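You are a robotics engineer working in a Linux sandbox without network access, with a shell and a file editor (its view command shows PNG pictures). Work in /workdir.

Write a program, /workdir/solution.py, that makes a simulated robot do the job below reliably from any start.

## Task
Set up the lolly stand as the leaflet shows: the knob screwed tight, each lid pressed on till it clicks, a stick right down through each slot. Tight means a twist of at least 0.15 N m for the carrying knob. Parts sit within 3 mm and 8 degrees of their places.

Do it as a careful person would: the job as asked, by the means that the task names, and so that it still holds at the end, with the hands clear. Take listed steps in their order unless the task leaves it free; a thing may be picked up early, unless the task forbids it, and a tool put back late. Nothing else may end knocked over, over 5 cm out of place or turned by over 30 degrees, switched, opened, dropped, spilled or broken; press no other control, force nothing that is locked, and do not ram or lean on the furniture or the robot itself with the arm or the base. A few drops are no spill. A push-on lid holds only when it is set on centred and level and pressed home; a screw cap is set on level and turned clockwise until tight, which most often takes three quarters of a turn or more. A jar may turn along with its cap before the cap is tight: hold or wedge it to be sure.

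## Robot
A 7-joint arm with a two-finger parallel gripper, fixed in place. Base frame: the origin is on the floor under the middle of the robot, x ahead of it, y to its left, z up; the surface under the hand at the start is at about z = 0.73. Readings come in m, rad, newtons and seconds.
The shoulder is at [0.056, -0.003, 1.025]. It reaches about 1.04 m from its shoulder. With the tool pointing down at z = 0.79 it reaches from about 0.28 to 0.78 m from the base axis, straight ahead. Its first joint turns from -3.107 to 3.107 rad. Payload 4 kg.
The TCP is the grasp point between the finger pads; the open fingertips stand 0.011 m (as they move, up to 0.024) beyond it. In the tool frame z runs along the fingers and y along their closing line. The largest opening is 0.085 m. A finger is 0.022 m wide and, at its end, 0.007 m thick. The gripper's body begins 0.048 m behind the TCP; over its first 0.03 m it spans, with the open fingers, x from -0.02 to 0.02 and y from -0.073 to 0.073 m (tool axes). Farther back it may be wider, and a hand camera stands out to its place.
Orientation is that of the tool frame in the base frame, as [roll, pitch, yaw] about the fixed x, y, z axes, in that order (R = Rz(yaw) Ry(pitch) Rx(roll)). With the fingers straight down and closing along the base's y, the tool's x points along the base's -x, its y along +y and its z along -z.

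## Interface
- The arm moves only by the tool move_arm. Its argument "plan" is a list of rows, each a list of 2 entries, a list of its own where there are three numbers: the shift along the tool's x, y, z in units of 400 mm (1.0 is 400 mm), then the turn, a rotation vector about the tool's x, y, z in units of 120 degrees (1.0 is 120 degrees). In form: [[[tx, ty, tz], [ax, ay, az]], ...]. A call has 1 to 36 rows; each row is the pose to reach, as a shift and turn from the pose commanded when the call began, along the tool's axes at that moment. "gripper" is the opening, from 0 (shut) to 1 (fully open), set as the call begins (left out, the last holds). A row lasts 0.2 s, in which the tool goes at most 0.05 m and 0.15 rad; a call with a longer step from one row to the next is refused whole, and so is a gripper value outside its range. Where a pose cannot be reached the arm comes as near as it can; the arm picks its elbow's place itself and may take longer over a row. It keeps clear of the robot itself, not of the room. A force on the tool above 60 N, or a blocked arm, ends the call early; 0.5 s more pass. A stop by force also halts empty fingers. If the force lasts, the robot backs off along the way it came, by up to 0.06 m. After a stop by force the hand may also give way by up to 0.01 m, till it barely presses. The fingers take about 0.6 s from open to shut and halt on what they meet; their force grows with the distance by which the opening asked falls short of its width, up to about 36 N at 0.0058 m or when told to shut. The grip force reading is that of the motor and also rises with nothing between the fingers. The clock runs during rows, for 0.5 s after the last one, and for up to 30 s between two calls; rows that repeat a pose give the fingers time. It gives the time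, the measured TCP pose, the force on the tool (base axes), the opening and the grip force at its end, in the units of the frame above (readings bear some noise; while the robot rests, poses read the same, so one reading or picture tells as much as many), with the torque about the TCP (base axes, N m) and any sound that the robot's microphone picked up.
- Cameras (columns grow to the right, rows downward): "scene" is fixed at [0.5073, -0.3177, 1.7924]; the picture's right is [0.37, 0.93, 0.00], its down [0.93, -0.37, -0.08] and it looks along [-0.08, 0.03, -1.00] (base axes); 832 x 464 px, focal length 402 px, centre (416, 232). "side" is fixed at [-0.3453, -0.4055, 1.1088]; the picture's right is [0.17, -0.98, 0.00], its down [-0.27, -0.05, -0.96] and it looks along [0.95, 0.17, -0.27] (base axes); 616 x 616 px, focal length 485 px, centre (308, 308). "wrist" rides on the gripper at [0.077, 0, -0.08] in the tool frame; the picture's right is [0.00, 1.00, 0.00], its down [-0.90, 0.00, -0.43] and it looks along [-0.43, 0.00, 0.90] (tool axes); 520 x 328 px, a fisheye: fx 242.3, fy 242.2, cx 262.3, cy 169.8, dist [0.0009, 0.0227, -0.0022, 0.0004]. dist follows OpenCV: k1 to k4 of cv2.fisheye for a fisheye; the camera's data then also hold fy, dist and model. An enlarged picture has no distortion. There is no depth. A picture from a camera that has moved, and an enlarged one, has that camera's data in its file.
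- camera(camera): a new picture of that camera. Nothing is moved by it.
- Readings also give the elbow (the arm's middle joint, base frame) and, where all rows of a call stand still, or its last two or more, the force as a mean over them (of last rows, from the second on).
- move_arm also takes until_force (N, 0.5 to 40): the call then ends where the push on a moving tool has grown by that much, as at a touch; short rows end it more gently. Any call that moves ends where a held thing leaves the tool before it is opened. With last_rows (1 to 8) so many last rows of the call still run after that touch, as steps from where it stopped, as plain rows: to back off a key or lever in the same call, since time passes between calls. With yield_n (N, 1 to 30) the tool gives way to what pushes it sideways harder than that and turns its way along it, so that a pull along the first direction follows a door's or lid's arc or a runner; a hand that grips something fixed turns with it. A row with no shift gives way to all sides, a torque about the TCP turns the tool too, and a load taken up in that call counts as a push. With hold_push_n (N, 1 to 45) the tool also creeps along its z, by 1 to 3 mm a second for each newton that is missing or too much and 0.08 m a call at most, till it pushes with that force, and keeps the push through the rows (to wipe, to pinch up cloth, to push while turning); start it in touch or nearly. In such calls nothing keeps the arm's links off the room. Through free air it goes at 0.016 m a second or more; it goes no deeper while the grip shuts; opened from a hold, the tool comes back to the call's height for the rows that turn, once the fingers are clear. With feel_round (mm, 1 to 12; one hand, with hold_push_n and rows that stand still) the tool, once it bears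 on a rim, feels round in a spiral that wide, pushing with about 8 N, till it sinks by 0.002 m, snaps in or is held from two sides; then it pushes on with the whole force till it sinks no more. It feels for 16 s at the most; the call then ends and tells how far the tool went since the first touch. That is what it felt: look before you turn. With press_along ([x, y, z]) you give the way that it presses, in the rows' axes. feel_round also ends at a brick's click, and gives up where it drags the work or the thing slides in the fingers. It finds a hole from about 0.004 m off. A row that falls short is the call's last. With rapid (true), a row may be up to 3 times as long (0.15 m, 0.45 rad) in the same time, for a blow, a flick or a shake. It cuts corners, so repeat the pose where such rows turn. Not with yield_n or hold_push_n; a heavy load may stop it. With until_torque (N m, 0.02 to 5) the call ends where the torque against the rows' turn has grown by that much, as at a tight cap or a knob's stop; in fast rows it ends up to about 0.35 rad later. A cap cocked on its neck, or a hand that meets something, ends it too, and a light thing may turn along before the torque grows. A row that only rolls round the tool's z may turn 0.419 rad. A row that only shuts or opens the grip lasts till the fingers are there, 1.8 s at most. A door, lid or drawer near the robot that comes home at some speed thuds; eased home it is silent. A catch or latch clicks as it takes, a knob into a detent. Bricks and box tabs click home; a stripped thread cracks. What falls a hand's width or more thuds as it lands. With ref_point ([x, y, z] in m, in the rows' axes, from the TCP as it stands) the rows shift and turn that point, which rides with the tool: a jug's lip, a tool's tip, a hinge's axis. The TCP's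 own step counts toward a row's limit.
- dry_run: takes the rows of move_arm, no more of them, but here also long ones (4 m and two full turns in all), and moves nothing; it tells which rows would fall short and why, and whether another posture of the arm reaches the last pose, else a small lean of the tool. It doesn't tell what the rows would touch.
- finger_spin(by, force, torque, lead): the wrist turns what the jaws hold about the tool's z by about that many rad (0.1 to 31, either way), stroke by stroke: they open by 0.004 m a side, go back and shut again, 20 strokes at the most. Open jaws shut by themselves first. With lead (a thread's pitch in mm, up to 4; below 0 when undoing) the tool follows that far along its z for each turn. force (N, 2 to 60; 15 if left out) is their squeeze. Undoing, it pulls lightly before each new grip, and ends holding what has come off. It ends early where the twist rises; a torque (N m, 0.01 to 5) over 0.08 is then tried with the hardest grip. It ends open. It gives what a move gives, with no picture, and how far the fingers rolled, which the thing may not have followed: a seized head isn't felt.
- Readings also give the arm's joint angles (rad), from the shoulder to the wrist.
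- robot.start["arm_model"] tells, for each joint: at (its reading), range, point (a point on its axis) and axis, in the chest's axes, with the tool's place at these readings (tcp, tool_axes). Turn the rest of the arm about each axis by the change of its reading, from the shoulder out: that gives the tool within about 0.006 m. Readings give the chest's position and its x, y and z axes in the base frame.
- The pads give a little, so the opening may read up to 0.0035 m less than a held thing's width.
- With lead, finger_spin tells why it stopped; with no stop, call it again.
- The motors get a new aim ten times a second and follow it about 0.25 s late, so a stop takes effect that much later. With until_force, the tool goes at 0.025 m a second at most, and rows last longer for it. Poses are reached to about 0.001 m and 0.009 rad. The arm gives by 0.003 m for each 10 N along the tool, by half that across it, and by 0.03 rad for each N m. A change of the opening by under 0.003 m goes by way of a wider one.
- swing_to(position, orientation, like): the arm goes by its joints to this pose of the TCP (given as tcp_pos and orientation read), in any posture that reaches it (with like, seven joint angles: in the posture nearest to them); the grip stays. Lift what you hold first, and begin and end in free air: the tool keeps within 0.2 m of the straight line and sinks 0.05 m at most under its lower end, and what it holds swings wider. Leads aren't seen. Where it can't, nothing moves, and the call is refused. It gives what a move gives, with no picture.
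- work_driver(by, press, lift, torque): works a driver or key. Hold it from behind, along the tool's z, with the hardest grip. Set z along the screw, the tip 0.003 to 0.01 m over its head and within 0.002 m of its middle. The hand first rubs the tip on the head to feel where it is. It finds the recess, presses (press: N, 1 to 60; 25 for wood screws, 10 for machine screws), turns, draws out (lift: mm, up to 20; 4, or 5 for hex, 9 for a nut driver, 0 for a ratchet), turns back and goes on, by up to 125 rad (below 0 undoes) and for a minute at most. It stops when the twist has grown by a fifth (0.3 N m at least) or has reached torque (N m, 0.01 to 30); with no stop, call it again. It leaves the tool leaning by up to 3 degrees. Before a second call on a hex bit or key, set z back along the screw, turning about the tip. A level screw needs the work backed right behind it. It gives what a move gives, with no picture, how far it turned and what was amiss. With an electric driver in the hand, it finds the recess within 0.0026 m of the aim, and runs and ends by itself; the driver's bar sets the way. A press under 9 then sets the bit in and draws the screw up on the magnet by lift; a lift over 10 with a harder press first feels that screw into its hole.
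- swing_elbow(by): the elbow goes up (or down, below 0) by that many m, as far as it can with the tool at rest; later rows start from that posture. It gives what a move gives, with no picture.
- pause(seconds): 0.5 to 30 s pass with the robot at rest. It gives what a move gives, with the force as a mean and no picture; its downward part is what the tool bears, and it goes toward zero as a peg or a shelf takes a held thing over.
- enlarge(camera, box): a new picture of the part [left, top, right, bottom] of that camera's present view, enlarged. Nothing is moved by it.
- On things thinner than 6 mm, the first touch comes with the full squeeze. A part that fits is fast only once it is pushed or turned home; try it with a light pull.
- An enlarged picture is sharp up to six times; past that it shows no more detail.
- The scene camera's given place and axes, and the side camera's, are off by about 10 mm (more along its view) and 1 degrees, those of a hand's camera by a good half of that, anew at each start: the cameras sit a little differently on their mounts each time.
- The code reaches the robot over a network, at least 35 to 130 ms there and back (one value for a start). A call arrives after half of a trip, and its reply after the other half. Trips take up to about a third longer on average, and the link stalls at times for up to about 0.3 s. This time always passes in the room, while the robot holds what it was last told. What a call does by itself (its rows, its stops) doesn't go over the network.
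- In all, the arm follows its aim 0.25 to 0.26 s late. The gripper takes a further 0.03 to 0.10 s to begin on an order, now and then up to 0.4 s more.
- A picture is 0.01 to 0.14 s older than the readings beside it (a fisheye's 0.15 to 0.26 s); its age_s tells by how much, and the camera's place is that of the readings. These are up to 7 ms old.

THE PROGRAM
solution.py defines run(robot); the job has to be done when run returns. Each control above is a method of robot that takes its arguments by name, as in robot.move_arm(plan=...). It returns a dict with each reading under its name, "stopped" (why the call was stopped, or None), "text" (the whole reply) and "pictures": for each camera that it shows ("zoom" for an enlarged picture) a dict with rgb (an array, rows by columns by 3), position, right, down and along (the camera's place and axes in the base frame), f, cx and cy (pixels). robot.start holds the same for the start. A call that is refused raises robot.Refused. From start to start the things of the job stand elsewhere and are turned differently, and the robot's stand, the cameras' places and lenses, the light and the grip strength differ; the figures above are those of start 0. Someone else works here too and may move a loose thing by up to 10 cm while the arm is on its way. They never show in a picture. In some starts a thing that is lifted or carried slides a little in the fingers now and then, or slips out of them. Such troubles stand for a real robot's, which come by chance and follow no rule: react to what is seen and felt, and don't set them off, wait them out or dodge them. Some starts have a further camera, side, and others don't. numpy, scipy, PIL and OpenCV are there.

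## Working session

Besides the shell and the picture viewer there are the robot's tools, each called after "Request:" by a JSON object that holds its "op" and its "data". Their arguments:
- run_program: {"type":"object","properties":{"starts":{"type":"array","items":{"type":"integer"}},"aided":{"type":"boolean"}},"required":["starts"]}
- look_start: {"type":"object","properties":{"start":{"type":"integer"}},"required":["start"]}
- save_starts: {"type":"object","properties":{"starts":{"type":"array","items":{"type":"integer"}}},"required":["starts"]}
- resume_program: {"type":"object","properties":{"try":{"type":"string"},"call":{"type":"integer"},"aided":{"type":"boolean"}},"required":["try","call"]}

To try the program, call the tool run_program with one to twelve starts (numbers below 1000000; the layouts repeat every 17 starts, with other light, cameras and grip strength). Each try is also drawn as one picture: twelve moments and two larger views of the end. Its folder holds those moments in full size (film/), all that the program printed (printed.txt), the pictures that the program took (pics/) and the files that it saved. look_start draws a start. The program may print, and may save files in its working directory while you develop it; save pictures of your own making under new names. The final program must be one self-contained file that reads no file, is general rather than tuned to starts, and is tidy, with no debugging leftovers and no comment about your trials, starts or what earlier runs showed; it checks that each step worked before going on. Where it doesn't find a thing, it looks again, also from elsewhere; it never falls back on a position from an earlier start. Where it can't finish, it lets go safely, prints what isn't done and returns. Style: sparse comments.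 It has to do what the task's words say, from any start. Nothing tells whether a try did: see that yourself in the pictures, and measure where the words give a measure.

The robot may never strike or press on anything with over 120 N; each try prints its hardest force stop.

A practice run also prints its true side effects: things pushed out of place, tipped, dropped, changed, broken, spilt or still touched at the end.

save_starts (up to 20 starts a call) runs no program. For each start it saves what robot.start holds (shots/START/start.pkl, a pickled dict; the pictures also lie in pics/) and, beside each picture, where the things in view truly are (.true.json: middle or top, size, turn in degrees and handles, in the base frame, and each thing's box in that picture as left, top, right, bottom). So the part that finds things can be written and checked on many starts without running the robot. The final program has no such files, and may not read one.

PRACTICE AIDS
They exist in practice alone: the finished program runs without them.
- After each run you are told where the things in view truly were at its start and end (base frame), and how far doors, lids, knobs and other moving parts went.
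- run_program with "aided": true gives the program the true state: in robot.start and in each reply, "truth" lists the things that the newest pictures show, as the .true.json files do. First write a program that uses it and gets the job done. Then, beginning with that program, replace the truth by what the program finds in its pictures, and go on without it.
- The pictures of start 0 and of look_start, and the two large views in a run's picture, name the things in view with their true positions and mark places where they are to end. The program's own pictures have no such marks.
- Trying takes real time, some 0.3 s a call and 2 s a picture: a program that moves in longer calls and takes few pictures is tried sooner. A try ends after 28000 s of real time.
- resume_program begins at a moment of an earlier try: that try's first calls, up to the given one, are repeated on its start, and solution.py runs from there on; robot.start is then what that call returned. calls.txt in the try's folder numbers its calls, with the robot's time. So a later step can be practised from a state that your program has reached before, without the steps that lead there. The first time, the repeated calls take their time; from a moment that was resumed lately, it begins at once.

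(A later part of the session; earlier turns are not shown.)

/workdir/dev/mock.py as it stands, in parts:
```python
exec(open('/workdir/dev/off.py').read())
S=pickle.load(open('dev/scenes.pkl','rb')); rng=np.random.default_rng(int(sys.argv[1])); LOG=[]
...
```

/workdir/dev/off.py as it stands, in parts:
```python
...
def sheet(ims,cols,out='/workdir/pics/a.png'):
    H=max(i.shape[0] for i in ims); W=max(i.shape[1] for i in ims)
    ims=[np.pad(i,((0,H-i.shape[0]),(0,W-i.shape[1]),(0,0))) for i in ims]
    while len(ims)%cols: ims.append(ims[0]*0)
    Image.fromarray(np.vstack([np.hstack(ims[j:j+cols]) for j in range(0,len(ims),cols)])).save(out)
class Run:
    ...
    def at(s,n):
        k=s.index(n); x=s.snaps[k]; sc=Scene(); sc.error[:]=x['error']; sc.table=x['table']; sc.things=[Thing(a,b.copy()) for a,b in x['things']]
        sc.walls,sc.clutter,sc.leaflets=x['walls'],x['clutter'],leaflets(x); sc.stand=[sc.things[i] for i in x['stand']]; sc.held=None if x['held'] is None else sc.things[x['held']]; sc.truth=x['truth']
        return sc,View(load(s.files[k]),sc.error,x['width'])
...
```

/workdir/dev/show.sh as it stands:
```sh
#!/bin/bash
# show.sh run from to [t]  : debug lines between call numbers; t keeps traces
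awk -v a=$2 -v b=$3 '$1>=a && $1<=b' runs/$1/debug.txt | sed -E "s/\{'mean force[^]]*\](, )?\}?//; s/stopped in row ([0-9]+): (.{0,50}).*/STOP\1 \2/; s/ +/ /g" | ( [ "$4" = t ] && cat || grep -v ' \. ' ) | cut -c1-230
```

Request:
{"op": "run_program", "data": {"starts": [35,37,40,42,46], "aided": true}}

```text
start 35: the program ran to its end; ended at 610 s after 177 calls; force stops 0; side effects: none; picture: runs/020_start35/film.png
truly, at the start (base frame, m): lolly stand base middle [0.615, 0.023, 0.777], turned -90.0 degrees; ring holder middle [0.725, 0.25, 0.741], turned -60.0 degrees; lolly mould middle [0.451, -0.222, 0.767], turned -119.0 degrees; lolly stick middle [0.727, -0.104, 0.795], turned -5.0 degrees; lolly mould middle [0.736, -0.025, 0.767], turned 9.0 degrees; lolly stick middle [0.724, -0.136, 0.795], turned -5.0 degrees; lolly mould middle [0.689, -0.349, 0.767], turned -178.0 degrees; lolly stick middle [0.721, -0.17, 0.795], turned -5.0 degrees; lolly mould middle [0.502, -0.145, 0.767], turned -165.0 degrees; lolly stick middle [0.718, -0.2, 0.795], turned -5.0 degrees; lolly mould middle [0.587, -0.196, 0.767], turned 72.0 degrees; lolly stick middle [0.715, -0.234, 0.795], turned -5.0 degrees; lolly mould middle [0.803, -0.305, 0.767], turned -67.0 degrees; lolly stick middle [0.712, -0.264, 0.795], turned -5.0 degrees; carrying knob middle [0.381, -0.053, 0.759], turned -146.0 degrees; mould lid middle [0.474, 0.273, 0.741], turned 92.0 degrees
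truly, at the end (base frame, m): lolly stand base middle [0.614, 0.024, 0.777], turned -89.0 degrees; ring holder middle [0.613, 0.025, 0.798], turned -88.0 degrees; lolly mould middle [0.56, -0.007, 0.776], turned -57.0 degrees; lolly stick middle [0.727, -0.106, 0.795], turned -6.0 degrees; lolly mould middle [0.668, -0.005, 0.776], turned 49.0 degrees; lolly stick middle [0.724, -0.137, 0.795], turned -5.0 degrees; lolly mould middle [0.558, 0.055, 0.776], turned -117.0 degrees; lolly stick middle [0.721, -0.169, 0.795], turned -5.0 degrees; lolly mould middle [0.614, -0.037, 0.776], turned -58.0 degrees; lolly stick middle [0.718, -0.201, 0.795], turned -5.0 degrees; lolly mould middle [0.667, 0.058, 0.776], turned 127.0 degrees; lolly stick middle [0.715, -0.233, 0.795], turned -5.0 degrees; lolly mould middle [0.745, -0.403, 0.749], turned -122.0 degrees; lolly stick middle [0.71, -0.263, 0.795], turned -6.0 degrees; carrying knob middle [0.614, 0.024, 0.838], turned -150.0 degrees; mould lid middle [0.474, 0.273, 0.741], turned 92.0 degrees
Stopped: there is no room to take a mould to its place.
Not fitted: 1 x mould, 6 x lid, 6 x stick.

start 37: the program ran to its end; ended at 1061 s after 498 calls; force stops 0; side effects: none; picture: runs/020_start37/film.png
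truly, at the start (base frame, m): lolly stand base middle [0.671, 0.107, 0.777], turned -87.0 degrees; ring holder middle [0.735, 0.348, 0.741], turned -60.0 degrees; lolly mould middle [0.486, 0.137, 0.767], turned -85.0 degrees; lolly stick middle [0.725, -0.061, 0.795], turned -1.0 degrees; lolly mould middle [0.839, -0.227, 0.767], turned -14.0 degrees; lolly stick middle [0.724, -0.093, 0.795], turned -1.0 degrees; lolly mould middle [0.398, -0.125, 0.767], turned 34.0 degrees; lolly stick middle [0.724, -0.127, 0.795], turned -1.0 degrees; lolly mould middle [0.529, -0.055, 0.767], turned 119.0 degrees; lolly stick middle [0.724, -0.157, 0.795], turned -1.0 degrees; lolly mould middle [0.54, 0.025, 0.767], turned -154.0 degrees; lolly stick middle [0.723, -0.191, 0.795], turned -1.0 degrees; lolly mould middle [0.584, -0.153, 0.767], turned -94.0 degrees; lolly stick middle [0.723, -0.221, 0.795], turned -1.0 degrees; carrying knob middle [0.418, 0.095, 0.759], turned -21.0 degrees; mould lid middle [0.487, 0.442, 0.741], turned -176.0 degrees
truly, at the end (base frame, m): lolly stand base middle [0.67, 0.108, 0.777], turned -88.0 degrees; ring holder middle [0.67, 0.108, 0.798], turned -87.0 degrees; lolly mould middle [0.725, 0.08, 0.776], turned -98.0 degrees; lolly stick middle [0.672, 0.045, 0.799], turned 33.0 degrees; lolly mould middle [0.616, 0.136, 0.776], turned 24.0 degrees; lolly stick middle [0.669, 0.169, 0.799], turned 33.0 degrees; lolly mould middle [0.618, 0.076, 0.776], turned 95.0 degrees; lolly stick middle [0.619, 0.076, 0.799], turned 32.0 degrees; lolly mould middle [0.722, 0.142, 0.776], turned 159.0 degrees; lolly stick middle [0.615, 0.135, 0.799], turned 32.0 degrees; lolly mould middle [0.668, 0.169, 0.776], turned -121.0 degrees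; lolly stick middle [0.697, -0.032, 0.732], turned 145.0 degrees; lolly mould middle [0.672, 0.046, 0.776], turned -127.0 degrees; lolly stick middle [0.692, -0.103, 0.731], turned -3.0 degrees; carrying knob middle [0.67, 0.108, 0.838], turned -40.0 degrees; mould lid middle [0.618, 0.076, 0.814], turned -148.0 degrees
Stopped: there is no room to take a stick to its place.
Not fitted: 2 x stick.

start 40: the program ran to its end; ended at 1218 s after 565 calls; force stops 0; side effects: none; picture: runs/020_start40/film.png
truly, at the start (base frame, m): lolly stand base middle [0.628, 0.327, 0.777], turned -3.0 degrees; ring holder middle [0.731, 0.553, 0.741], turned -60.0 degrees; lolly mould middle [0.364, 0.24, 0.767], turned 130.0 degrees; lolly stick middle [0.751, 0.18, 0.795], turned -9.0 degrees; lolly mould middle [0.628, -0.026, 0.767], turned 92.0 degrees; lolly stick middle [0.747, 0.148, 0.795], turned -9.0 degrees; lolly mould middle [0.55, 0.114, 0.767], turned -121.0 degrees; lolly stick middle [0.741, 0.114, 0.795], turned -9.0 degrees; lolly mould middle [0.442, 0.294, 0.767], turned 36.0 degrees; lolly stick middle [0.737, 0.085, 0.795], turned -9.0 degrees; lolly mould middle [0.805, -0.074, 0.767], turned 87.0 degrees; lolly stick middle [0.732, 0.051, 0.795], turned -9.0 degrees; lolly mould middle [0.648, 0.144, 0.767], turned -57.0 degrees; lolly stick middle [0.728, 0.022, 0.795], turned -9.0 degrees; carrying knob middle [0.372, 0.348, 0.759], turned -175.0 degrees; mould lid middle [0.344, 0.57, 0.741], turned -22.0 degrees
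truly, at the end (base frame, m): lolly stand base middle [0.626, 0.326, 0.777], turned -4.0 degrees; ring holder middle [0.627, 0.327, 0.798], turned -123.0 degrees; lolly mould middle [0.655, 0.271, 0.776], turned 66.0 degrees; lolly stick middle [0.599, 0.382, 0.799], turned -126.0 degrees; lolly mould middle [0.565, 0.331, 0.776], turned 85.0 degrees; lolly stick middle [0.786, 0.211, 0.731], turned 4.0 degrees; lolly mould middle [0.688, 0.323, 0.776], turned -109.0 degrees; lolly stick middle [0.566, 0.331, 0.799], turned 59.0 degrees; lolly mould middle [0.66, 0.378, 0.776], turned 58.0 degrees; lolly stick middle [0.593, 0.274, 0.799], turned 58.0 degrees; lolly mould middle [0.599, 0.381, 0.776], turned -155.0 degrees; lolly stick middle [0.655, 0.271, 0.799], turned 57.0 degrees; lolly mould middle [0.593, 0.274, 0.776], turned -45.0 degrees; lolly stick middle [0.66, 0.377, 0.799], turned 58.0 degrees; carrying knob middle [0.626, 0.326, 0.838], turned -169.0 degrees; mould lid middle [0.599, 0.381, 0.814], turned -124.0 degrees
Stopped: there is no room to take a stick to its place.
Not fitted: 1 x stick.

start 42: the program ran to its end; ended at 1526 s after 717 calls; force stops 0; side effects: none; picture: runs/020_start42/film.png
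truly, at the start (base frame, m): lolly stand base middle [0.558, 0.154, 0.777], turned 161.0 degrees; ring holder middle [0.732, 0.396, 0.741], turned -57.0 degrees; lolly mould middle [0.347, 0.093, 0.767], turned 65.0 degrees; lolly stick middle [0.698, -0.014, 0.795], turned 7.0 degrees; lolly mould middle [0.407, 0.236, 0.767], turned -1.0 degrees; lolly stick middle [0.701, -0.046, 0.795], turned 7.0 degrees; lolly mould middle [0.614, -0.09, 0.767], turned -2.0 degrees; lolly stick middle [0.706, -0.08, 0.795], turned 7.0 degrees; lolly mould middle [0.699, 0.157, 0.767], turned 20.0 degrees; lolly stick middle [0.709, -0.109, 0.795], turned 7.0 degrees; lolly mould middle [0.435, -0.068, 0.767], turned 34.0 degrees; lolly stick middle [0.713, -0.143, 0.795], turned 7.0 degrees; lolly mould middle [0.523, -0.107, 0.767], turned -80.0 degrees; lolly stick middle [0.717, -0.173, 0.795], turned 7.0 degrees; carrying knob middle [0.349, 0.269, 0.759], turned 78.0 degrees; mould lid middle [0.336, 0.357, 0.741], turned 87.0 degrees
truly, at the end (base frame, m): lolly stand base middle [0.56, 0.158, 0.777], turned 157.0 degrees; ring holder middle [0.56, 0.158, 0.798], turned -83.0 degrees; lolly mould middle [0.509, 0.121, 0.776], turned 70.0 degrees; lolly stick middle [0.696, -0.018, 0.795], turned 7.0 degrees; lolly mould middle [0.566, 0.097, 0.776], turned 5.0 degrees; lolly stick middle [0.704, -0.046, 0.795], turned 7.0 degrees; lolly mould middle [0.608, 0.196, 0.776], turned 37.0 degrees; lolly stick middle [0.705, -0.08, 0.795], turned 7.0 degrees; lolly mould middle [0.617, 0.134, 0.776], turned -45.0 degrees; lolly stick middle [0.709, -0.112, 0.795], turned 7.0 degrees; lolly mould middle [0.503, 0.182, 0.776], turned 8.0 degrees; lolly stick middle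 [0.713, -0.142, 0.795], turned 7.0 degrees; lolly mould middle [0.55, 0.219, 0.776], turned 37.0 degrees; lolly stick middle [0.533, 0.05, 0.731], turned -149.0 degrees; carrying knob middle [0.56, 0.158, 0.838], turned 80.0 degrees; mould lid middle [0.608, 0.196, 0.814], turned 41.0 degrees
Stopped: the stick has met no seat.
Not fitted: 6 x stick.

start 46: the program ran to its end; ended at 634 s after 177 calls; force stops 0; side effects: none; picture: runs/020_start46/film.png
truly, at the start (base frame, m): lolly stand base middle [0.589, -0.411, 0.777], turned -139.0 degrees; ring holder middle [0.827, -0.345, 0.741], turned -109.0 degrees; lolly mould middle [0.417, -0.752, 0.767], turned 49.0 degrees; lolly stick middle [0.425, -0.532, 0.795], turned -33.0 degrees; lolly mould middle [0.456, -0.312, 0.767], turned 112.0 degrees; lolly stick middle [0.408, -0.559, 0.795], turned -33.0 degrees; lolly mould middle [0.254, -0.426, 0.767], turned 0.0 degrees; lolly stick middle [0.389, -0.587, 0.795], turned -33.0 degrees; lolly mould middle [0.572, -0.605, 0.767], turned -65.0 degrees; lolly stick middle [0.373, -0.612, 0.795], turned -33.0 degrees; lolly mould middle [0.392, -0.462, 0.767], turned -61.0 degrees; lolly stick middle [0.354, -0.641, 0.795], turned -33.0 degrees; lolly mould middle [0.221, -0.55, 0.767], turned 81.0 degrees; lolly stick middle [0.337, -0.666, 0.795], turned -33.0 degrees; carrying knob middle [0.493, -0.23, 0.759], turned -124.0 degrees; mould lid middle [0.623, -0.104, 0.741], turned -95.0 degrees
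truly, at the end (base frame, m): lolly stand base middle [0.588, -0.411, 0.777], turned -139.0 degrees; ring holder middle [0.588, -0.412, 0.798], turned -139.0 degrees; lolly mould middle [0.456, -0.761, 0.749], turned 37.0 degrees; lolly stick middle [0.425, -0.532, 0.795], turned -33.0 degrees; lolly mould middle [0.598, -0.473, 0.776], turned 100.0 degrees; lolly stick middle [0.408, -0.559, 0.795], turned -33.0 degrees; lolly mould middle [0.634, -0.371, 0.776], turned 79.0 degrees; lolly stick middle [0.389, -0.587, 0.795], turned -33.0 degrees; lolly mould middle [0.529, -0.392, 0.776], turned -55.0 degrees; lolly stick middle [0.373, -0.612, 0.795], turned -33.0 degrees; lolly mould middle [0.577, -0.351, 0.776], turned -88.0 degrees; lolly stick middle [0.354, -0.641, 0.795], turned -33.0 degrees; lolly mould middle [0.541, -0.452, 0.776], turned 55.0 degrees; lolly stick middle [0.337, -0.666, 0.795], turned -33.0 degrees; carrying knob middle [0.588, -0.411, 0.838], turned -119.0 degrees; mould lid middle [0.623, -0.104, 0.741], turned -95.0 degrees
Stopped: there is no room to take a mould to its place.
Not fitted: 1 x mould, 6 x lid, 6 x stick.
```

```bash
cd /workdir && grep -cE "unbend|swing" runs/020_*/debug.txt; for r in 37 40; do echo == $r; awk '/TEST DROP stick/{f=1} f' runs/020_start$r/debug.txt | grep -vE " \. |vs truth|cost inf|host|stand share|seat costs|fallen|located stick share 0.[2-4]" | sed -E 's/ +/ /g' | cut -c1-130 | head -32; done; echo == 42;  awk '/TEST DROP stick/{f=1} f' runs/020_start42/debug.txt | grep -vE " \. |cost inf|host|fallen|vs truth lid" | sed -E 's/ +/ /g' | cut -c1-130 | head -48
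```

```text
runs/020_start35/debug.txt:0
runs/020_start37/debug.txt:0
runs/020_start40/debug.txt:0
runs/020_start42/debug.txt:7
runs/020_start46/debug.txt:1
== 37
377 851.3 TEST DROP stick 0.0275
381 856.6 DROPPED [ 0.7215 -0.222 0.738 ] [([0.69, -0.107, 0.731], 90)]
381 856.6 SETBACK the stick has slipped out
382 857.9 grip stick [ 0.7215 -0.222 0.738 ] tilt 0.12 heading -0.0301 cost 0.9353
388 865.8 gripped 0.0
389 867.4 SETBACK the stick is not where it was
397 877.5 stick [ 0.6911 -0.1056 0.731 ] [0.99 0.99]
397 877.5 grip stick [ 0.7233 -0.1896 0.738 ] tilt 0.12 heading -0.0156 cost 0.884
403 887.2 gripped 0.0019
403 887.2 TEST DROP stick 0.0298
407 892.5 DROPPED [ 0.7231 -0.1896 0.738 ] [([0.685, -0.05, 0.732], 90), ([0.691, -0.107, 0.731], 90)]
407 892.5 SETBACK the stick has slipped out
408 893.8 grip stick [ 0.7231 -0.1896 0.738 ] tilt 0.12 heading -0.0181 cost 0.8839
414 903.2 gripped 0.0
415 904.8 SETBACK the stick is not where it was
423 915.2 stick [ 0.6853 -0.0487 0.731 ] [0.82 0.82]
423 915.2 grip stick [ 0.7202 -0.0036 0.731 ] tilt -0.82 heading 0.9121 cost 3.2588
426 922.9 located stick share 0.93 shift [ 0.1 -0.8 -0. ] turn [ 0. 0. -0.]
429 925.8 located stick share 0.91 shift [ 0.1 0.3 -0. ] turn [ 0. 0. -0.]
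430 927.5 gripped 0.0
431 929.1 SETBACK the stick is not where it was
439 940.3 stick [ 0.6977 -0.0326 0.731 ] [0.81 0.81]
439 940.3 grip stick [ 0.724 -0.1573 0.738 ] tilt 0.12 heading -0.0155 cost 0.8828
444 949.8 located stick share 0.52 shift [-0.1 0. -0. ] turn [-0. 0. -0.]
445 951.7 gripped 0.0019
451 967.3 touch True [ 1.0262 -0.9947 -0.2025]
453 970.0 grip stick [ 0.7242 -0.1254 0.738 ] tilt 0 heading -0.0156 cost 0.8475
455 976.4 located stick share 0.56 shift [-0.6 -1.4 -0. ] turn [-0. 0. -0.1]
459 981.3 gripped 0.0021
465 996.3 touch True [ 0.0879 0.6724 -0.6486]
467 999.1 grip stick [ 0.7249 -0.0629 0.738 ] tilt 0 heading -0.0172 cost 0.8203
472 1007.0 located stick share 0.51 shift [ 0.2 0.1 -0. ] turn [0. 0. 0.]
== 40
433 984.8 TEST DROP stick 0.0209
437 990.2 DROPPED [0.7513 0.1804 0.7375] [([0.64, 0.217, 0.731], 90)]
437 990.2 SETBACK the stick has slipped out
438 991.7 grip stick [0.7513 0.1804 0.7375] tilt 0.12 heading -0.1474 cost 1.1178
444 1000.0 gripped 0.0
445 1001.6 SETBACK the stick is not where it was
453 1012.4 stick [0.6398 0.2175 0.7305] [0.99 0.99]
453 1012.4 grip stick [0.6959 0.2272 0.7305] tilt -0.67 heading 0.1711 cost 3.6241
455 1016.2 located stick share 1.00 shift [ 1.1 -0.2 0. ] turn [ 0. -0. -0.]
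458 1019.2 located stick share 1.00 shift [-0.1 0.1 0. ] turn [ 0. -0. -0.]
459 1021.1 gripped 0.0103
466 1036.6 touch True [ 0.3718 1.6717 80.3532]
468 1045.7 touch True [ 0.0718 -0.6283 0.7532]
470 1048.5 grip stick [0.7454 0.148 0.7375] tilt 0.12 heading -0.1423 cost 0.9816
476 1060.1 gripped 0.0018
476 1060.1 TEST DROP stick 0.0008
480 1065.5 DROPPED [0.7453 0.1482 0.7375] [([0.786, 0.211, 0.731], 90)]
480 1065.5 SETBACK the stick has slipped out
481 1067.1 grip stick [0.7453 0.1482 0.7375] tilt 0.12 heading -0.1409 cost 0.9808
488 1076.0 gripped 0.0001
489 1077.6 SETBACK the stick is not where it was
497 1088.0 stick [0.7858 0.2111 0.7305] [0.82 0.82]
497 1088.0 grip stick [0.74 0.1201 0.7375] tilt 0.12 heading -0.1339 cost 0.8906
503 1097.9 gripped 0.002
511 1115.7 touch True [ 0.9371 -0.3872 -0.4258]
513 1118.5 grip stick [0.7355 0.0877 0.7375] tilt 0.12 heading -0.1401 cost 0.8948
519 1128.3 gripped 0.0021
527 1141.7 touch True [ 0.014 0.7446 80.3905]
529 1150.8 touch True [ 1.014 -0.5554 -0.4095]
531 1153.6 grip stick [0.7312 0.0559 0.7375] tilt 0.12 heading -0.1455 cost 0.8955
537 1163.3 gripped 0.002
545 1181.1 touch True [-0.5312 0.4926 -0.0012]
== 42
424 1007.8 TEST DROP stick 0.002
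428 1013.0 DROPPED [ 0.7159 -0.1752 0.7379] [([0.65, -0.081, 0.731], 90)]
428 1013.0 SETBACK the stick has slipped out
429 1014.4 grip stick [ 0.7159 -0.1752 0.7379] tilt 0 heading 0.1182 cost 0.8793
431 1017.1 located stick share 0.28 shift [ 0.4 -0. -0. ] turn [-0. 0. 0.1]
434 1020.2 located stick share 0.28 shift [-0.2 0.2 -0. ] turn [-0. 0. -0.1]
435 1022.5 gripped 0.0
436 1024.0 SETBACK the stick is not where it was
444 1034.4 stick [ 0.6497 -0.0808 0.7309] [1. 1.]
444 1034.4 grip stick [ 0.6566 -0.0242 0.7309] tilt 1.12 heading -1.6923 cost 11.5723
446 1040.3 located stick share 0.98 shift [-0.1 1.6 0. ] turn [ 0. 0. -0.]
446 1040.3 vs truth stick [-0.4 1.8 -0.1] yaw 0.0 tilt 90.0 90
449 1043.1 located stick share 1.00 shift [0. 0.8 0. ] turn [ 0. -0. 0.]
449 1043.1 vs truth stick [-0.3 2.6 -0.1] yaw 0.0 tilt 90.0 90
450 1045.0 gripped 0.0
451 1046.9 SETBACK the stick is not where it was
459 1059.6 stick [ 0.6483 -0.0785 0.7309] [0.97 0.97]
459 1059.6 grip stick [ 0.6549 -0.0219 0.7309] tilt 1.12 heading -1.6866 cost 7.2641
461 1065.8 located stick share 1.00 shift [-0. 2.8 0. ] turn [ 0. -0. -0.1]
461 1065.8 vs truth stick [ 0.2 2.3 -0.1] yaw 0.3 tilt 90.0 90
464 1068.6 located stick share 1.00 shift [-0.4 -0.2 0. ] turn [ 0. -0. 0.]
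464 1068.6 vs truth stick [-0.2 2.1 -0.1] yaw 0.3 tilt 90.0 90
465 1070.6 gripped 0.0
466 1072.6 SETBACK the stick is not where it was
474 1085.2 stick [ 0.6478 -0.0751 0.7309] [0.96 0.96]
474 1085.2 grip stick [ 0.6542 -0.0184 0.7309] tilt -0.97 heading 1.4578 cost 6.3211
477 1093.7 located stick share 1.00 shift [-0.4 0.2 0. ] turn [ 0. -0. -0.1]
477 1093.7 vs truth stick [-0.7 0.1 -0.1] yaw 0.4 tilt 90.0 90
480 1096.6 located stick share 1.00 shift [0.1 0.5 0. ] turn [ 0. -0. 0.]
480 1096.6 vs truth stick [-0.5 0.6 -0.1] yaw 0.5 tilt 90.0 90
481 1098.2 gripped 0.0
482 1099.8 SETBACK the stick is not where it was
490 1111.4 stick [ 0.65 -0.0723 0.7309] [1. 1.]
490 1111.4 grip stick [ 0.6574 -0.0158 0.7309] tilt 1.27 heading -1.7017 cost 8.6539
493 1119.7 located stick share 1.00 shift [-0.2 1.9 0. ] turn [ 0. 0. -0.1]
493 1119.7 vs truth stick [-0.3 1.5 -0.1] yaw 0.4 tilt 90.0 90
496 1122.5 located stick share 1.00 shift [0.2 0.2 0. ] turn [ 0. -0. 0.]
496 1122.5 vs truth stick [-0.1 1.7 -0.1] yaw 0.5 tilt 90.0 90
497 1124.3 gripped 0.0003
498 1126.3 SETBACK the stick is not where it was
506 1138.7 stick [ 0.5636 -0.0833 0.7309] [0.99 0.99]
506 1138.7 grip stick [ 0.6053 -0.1222 0.7309] tilt -0.82 heading -0.7494 cost 3.0111
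509 1145.5 located stick share 1.00 shift [ 0.2 -0.4 0. ] turn [-0. -0. 0.1]
509 1145.5 vs truth stick [-0.3 -0.8 -0.1] yaw 0.2 tilt 90.0 90
512 1148.5 located stick share 1.00 shift [-0.3 -0.3 0. ] turn [-0. -0. -0.]
512 1148.5 vs truth stick [-0.5 -1. -0.1] yaw 0.1 tilt 90.0 90
513 1150.1 gripped 0.0002
514 1152.0 SETBACK the stick is not where it was
```

```bash
cd /workdir && f(){ dev/show.sh $1 $2 $3 t | grep -E " \. |gripped|^ *[0-9]+ [0-9.]+ grip.*cost [0-9]|touch|SETB" | sed -E "s/ M [-0-9.]*//; s/ j \[[^]]*\]//; s/the force on the tool.*//" | cut -c1-140; }; f 020_start40 456 459; f 020_start42 447 450; f 020_start42 462 465;  f 020_start42 478 481; f 020_start42 510 513; dev/show.sh 020_start42 514 717 | grep -E "cost [0-9]|gripped|touch|SETB|DROP" | cut -c1-120; cat > /tmp/t3.py <<'E'
exec(open('/workdir/dev/off.py').read())
ims=[]
for run,ns in (('020_start40',[458]),('020_start42',[449,464,480,496,512]),('020_start37',[429])):
    r=Run(run)
    for n in ns:
        sc,v=r.at(n); im=cv2.resize(v.raw,(380,380)); cv2.putText(im,str(n),(2,16),0,.6,(255,0,0),2); ims.append(im)
sheet(ims,4)
E
python /tmp/t3.py
```

```text
456 1018.4 . 5 {'until_force': 5} [0.5788 0.2072 0.7533] d [-0.3 0.5 1.7] F [-0.8, -0.4, 4.9] w 0.0243 
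457 1019.2 . 1 {} [0.5788 0.2072 0.7533] d [-0.3 0.5 1.7] F [-1.1, -0.9, 3.2] w 0.0243 
459 1021.1 . 4 {'gripper': 0.0} [0.5787 0.208 0.7537] d [-0.3 1.2 0.4] F [-1.0, -0.4, 3.0] w 0.0103 
459 1021.1 gripped 0.0103
447 1042.4 . 5 {'until_force': 5} [ 0.6424 -0.1367 0.7562] d [-0.3 -0.6 1.4] F [-1.5, 0.1, 4.1] w 0.0245 
448 1043.1 . 1 {} [ 0.6424 -0.1367 0.7562] d [-0.3 -0.6 1.4] F [-1.1, 0.2, 4.8] w 0.0245 
450 1045.0 . 4 {'gripper': 0.0} [ 0.6433 -0.138 0.7565] d [ 1.3 -1.6 0. ] F [-0.3, -0.9, 3.6] w 0.0 
450 1045.0 gripped 0.0
462 1067.8 . 5 {'until_force': 5} [ 0.6419 -0.1337 0.7564] d [ 0.5 -1. 1.6] F [-0.2, -1.0, 2.9] w 0.0242 
463 1068.6 . 1 {} [ 0.6419 -0.1337 0.7564] d [ 0.5 -1. 1.6] F [-0.9, -0.2, 2.9] w 0.0242 
465 1070.6 . 4 {'gripper': 0.0} [ 0.6425 -0.1347 0.7566] d [ 1.2 -1.4 0.2] F [0.1, -1.1, 4.9] w 0.0 
465 1070.6 gripped 0.0
478 1095.7 . 5 {'until_force': 5} [ 0.6413 -0.1348 0.7557] d [ 0.8 -0.7 1.3] F [-1.1, 1.1, 4.3] w 0.0245 
479 1096.6 . 1 {} [ 0.6413 -0.1348 0.7557] d [ 0.8 -0.7 1.3] F [-0.7, -0.6, 3.7] w 0.0245 
481 1098.2 . 4 {'gripper': 0.0} [ 0.642 -0.1357 0.7558] d [ 1.1 -1.1 -0.2] F [-0.1, -1.4, 3.2] w 0.0 
481 1098.2 gripped 0.0
510 1147.7 . 5 {'until_force': 5} [ 0.5182 -0.0415 0.7551] d [-0.5 0.5 1.6] F [1.2, 0.6, -0.1] w 0.0236 STOP5 
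511 1148.5 . 1 {} [ 0.5182 -0.0414 0.7551] d [-0. 0.1 0. ] F [0.1, 0.1, 0.8] w 0.0243 
513 1150.1 . 4 {'gripper': 0.0} [ 0.5182 -0.0415 0.755 ] d [ 0.5 0.1 -0.5] F [0.6, 0.0, 0.8] w 0.0002 
513 1150.1 gripped 0.0002
514 1152.0 SETBACK the stick is not where it was
524 1180.1 grip stick [ 0.6276 -0.1433 0.7309] tilt -0.82 heading -0.7602 cost 3.0042
531 1190.8 gripped 0.0
532 1192.4 SETBACK the stick is not where it was
542 1217.4 grip stick [ 0.6427 -0.1409 0.7309] tilt -0.82 heading -0.6685 cost 2.9903
549 1227.3 gripped 0.0
550 1229.0 SETBACK the stick is not where it was
558 1239.6 grip stick [ 0.6484 -0.1466 0.7309] tilt -0.82 heading -0.6402 cost 2.9848
564 1248.3 gripped 0.0096
565 1249.9 SETBACK STOP5 the held thing left the tool; the commanded pose i
566 1249.9 DROPPED [ 0.6486 -0.147 0.7309] [([0.54, -0.068, 0.731], 90)]
567 1251.4 grip stick [ 0.6486 -0.147 0.7309] tilt -0.82 heading -0.6408 cost 2.9848
572 1271.0 SETBACK the stick is not where it was
580 1281.3 grip stick [ 0.5605 -0.0147 0.7309] tilt -0.82 heading 1.1979 cost 3.2384
587 1292.8 gripped 0.0001
588 1294.5 SETBACK the stick is not where it was
596 1306.2 grip stick [0.509 0.0903 0.7309] tilt -0.82 heading 2.0071 cost 3.2289
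603 1318.5 SETBACK STOP4 the held thing left the tool; the commanded pose i
604 1319.9 grip stick [0.5086 0.0908 0.7309] tilt 0.97 heading -1.1357 cost 3.4605
607 1329.5 grip stick [0.4887 0.0847 0.7309] tilt 0.97 heading -0.9918 cost 3.4516
613 1336.5 gripped 0.0
614 1338.5 SETBACK the stick is not where it was
622 1350.2 grip stick [0.4958 0.0887 0.7309] tilt 0.97 heading -1.0287 cost 3.4541
628 1361.1 gripped 0.0
629 1362.6 SETBACK the stick is not where it was
637 1374.2 grip stick [0.5057 0.096 0.7309] tilt 0.97 heading -1.0261 cost 3.4615
644 1385.8 gripped 0.0
645 1387.8 SETBACK the stick is not where it was
653 1399.8 grip stick [0.5057 0.0973 0.7309] tilt 0.97 heading -1.0319 cost 3.4563
655 1405.5 grip stick [0.5024 0.1029 0.7309] tilt 0.97 heading -1.0297 cost 3.4557
661 1412.2 gripped 0.01
670 1433.3 touch False [-0. -0. -8.]
670 1433.3 SETBACK the stick has met no seat
676 1446.6 touch False [ 0. 0. -8.]
676 1446.6 SETBACK the stick has met no seat
685 1464.3 touch False [-0. -0. -8.]
685 1464.3 SETBACK the stick has met no seat
693 1479.9 touch False [ 0. 0. -8.]
693 1479.9 SETBACK the stick has met no seat
701 1495.4 touch False [ 0. -0. -8.]
701 1495.4 SETBACK the stick has met no seat
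709 1511.3 touch False [-0. -0. -8.]
709 1511.3 SETBACK the stick has met no seat
```

View /workdir/pics/a.png

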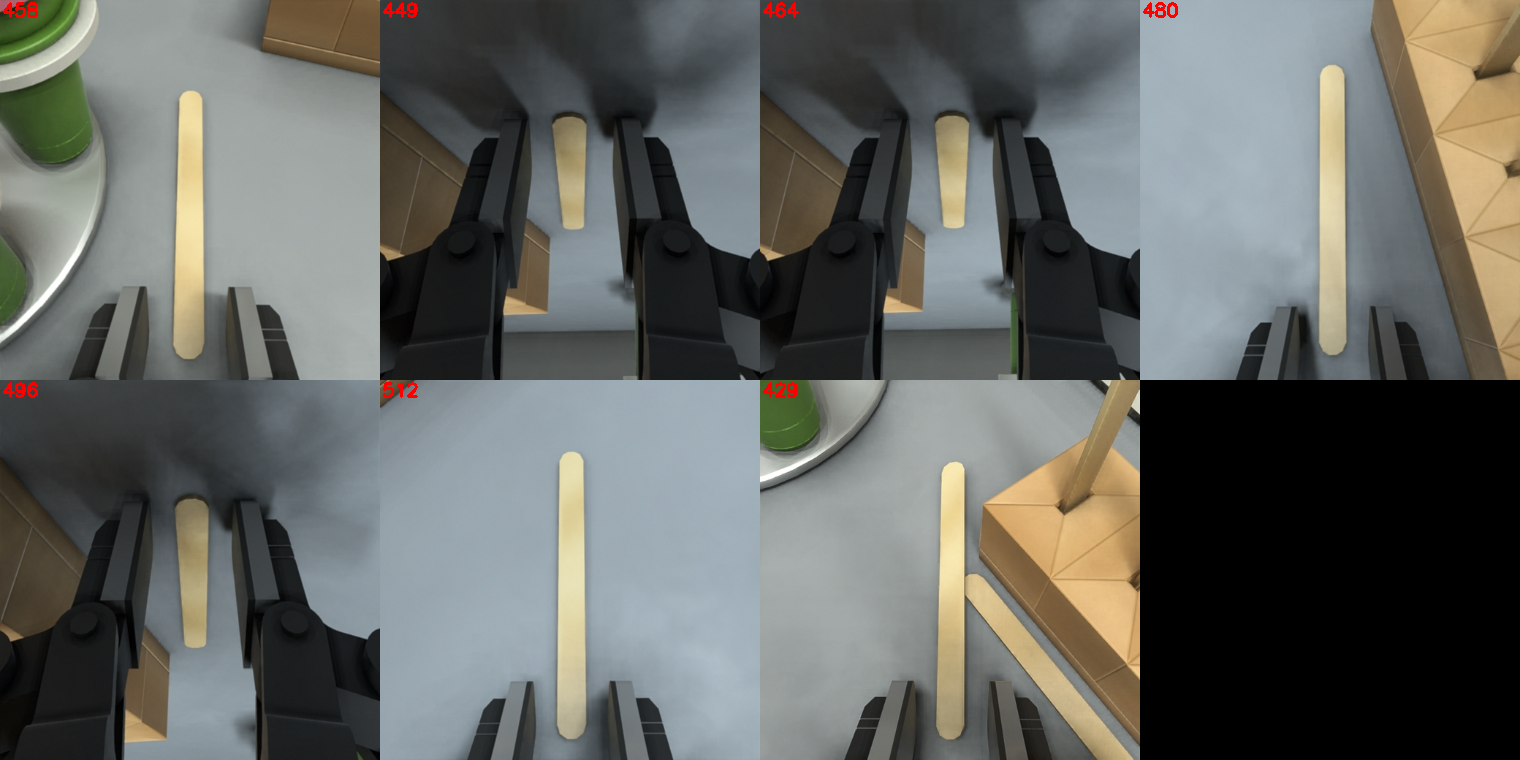

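```bash
cd /workdir && for d in runs/01[3-7]_* runs/020_*; do grep -B1 -H "SLID" $d/debug.txt | grep "in hand" | sed -E 's#runs/##; s#/debug.txt-##; s/ +/ /g' | cut -c1-150; done | head -40; echo; for d in runs/01[4-6]_*; do awk -v d=$d '/grip stick/{f=1} f&&/touch/{print d, $0}' $d/debug.txt; done | sed -E 's/[][]/ /g' | awk '{z=$NF; if (z>2||z<-2) print}' | sed -E 's/ +/ /g' | head -30; for d in runs/01[4-6]_*; do awk '/grip stick/{f=1} f&&/touch/' $d/debug.txt; done | wc -l
```

```text
014_start38204 548.3 in hand lid share 0.94 shift [-1.1 -0.3 1.2] turn [ 0.1 -1.3 -5.9]
014_start38206 550.8 in hand lid share 0.98 shift [ 0.3 -0.2 -0.3] turn [-0.1 0.6 5.5]
014_start43173 481.7 in hand lid share 1.00 shift [ 0.2 -0. -0.7] turn [ 0. -0.7 -8.1]
014_start43190 512.2 in hand lid share 0.96 shift [ 0.1 -0. -0.5] turn [-0. -0.2 13.9]
014_start44174 489.3 in hand lid share 0.89 shift [ 0. -0.2 -0.5] turn [ 1.7 -0.3 3.5]
015_start50171 494.4 in hand mould [0.91 0.81 0.79 0.79] shift [-1. -0.6 -2.3] turn [-0.5 0.5 -0. ]
015_start53 87 342.6 in hand mould [0.82 0.75 0.85 0.8 ] shift [-0.7 -0.1 -3.5] turn [-0.1 0.4 0. ]
015_start55130 411.6 in hand mould [0.9 0.86 0.86 0.55] shift [-1.3 2.4 -2. ] turn [ 1.6 1. -0. ]
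015_start56213 587.2 in hand lid [0.81 0.62 0.12 0.11] shift [-0.4 -2.4 5. ] turn [ 1.4 -0.4 -0. ]
015_start56216 593.3 in hand lid [0.98 0.98 0.08 0.09] shift [ 1.8 -0.5 4.9] turn [ 0.8 1.8 -0. ]
016_start58 50 82.1 in hand holder [0.92 0.92 0.9 0.9 ] shift [ 0.5 0.2 -7.3] turn [ 0.4 -0.5 -1.6]
016_start58 52 84.1 in hand holder [0.89 0.89 0.9 0.9 ] shift [ 0.4 0.1 -7.4] turn [ 0.4 -0.6 -1.7]
017_start40150 451.3 in hand mould [0.71 0.5 0.45 0.33] shift [1. 1. 2.8] turn [ 1. -2.3 0. ]
020_start40108 393.7 in hand mould [0.59 0.63 0.61 0.3 ] shift [ 1.6 -0.9 -3.9] turn [ 0.1 -0. 0.5]
020_start40121 421.4 in hand mould [0.93 0.9 0.7 0.51] shift [0.4 2.1 1.2] turn [ 1.9 -1.1 0. ]
020_start40360 856.8 in hand lid [0.9 0.9 0.92 0.92] shift [-1. -0.1 -2.6] turn [-0.8 0.6 0. ]
020_start42256 643.1 in hand lid [0.72 0.71 0.52 0.5 ] shift [-5.3 4.3 -0.8] turn [1.4 1.7 0. ]
020_start42281 715.6 in hand lid [0.89 0.93 0.6 0.09] shift [ 0.3 -0.3 -0.4] turn [1.7 2. 0. ]

runs/014_start36 313 746.9 touch True -0.4711 1.3594 81.2086 
runs/014_start37 248 615.9 touch True 0.3276 0.0895 79.4482 
runs/014_start40 299 722.8 touch True 2.3809 1.9332 80.8846 
runs/014_start40 340 791.5 touch True 1.3701 -0.7317 2.3694 
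runs/014_start41 309 739.7 touch True 0.7023 -0.0276 80.8105 
runs/014_start43 304 699.3 touch True 2.0125 1.8197 79.2462 
runs/014_start44 304 725.0 touch True 0.0059 -3.4741 82.8561 
runs/014_start44 309 732.8 touch True 1.9484 0.1212 79.1937 
runs/014_start44 344 794.4 touch True 0.2445 -1.4941 87.4841 
runs/014_start45 314 735.5 touch True -1.0277 -0.9692 81.3648 
runs/015_start46 331 805.6 touch True 0.6915 -0.8667 80.1104 
runs/015_start46 413 955.6 touch True 0.8414 -0.3484 79.3237 
runs/015_start47 363 845.6 touch True 0.1072 -0.103 80.151 
runs/015_start49 337 777.9 touch True -0.6657 -0.7212 81.6242 
runs/015_start49 385 864.6 touch True -0.1394 -0.5587 79.5129 
runs/015_start50 352 832.2 touch True 0.2699 -0.4788 81.2688 
runs/015_start55 314 739.3 touch True 1.091 -0.4249 79.1905 
runs/015_start55 361 827.6 touch True -0.4526 -0.1662 80.2818 
runs/015_start56 420 961.0 touch True -0.1745 0.2167 80.8343 
141
```

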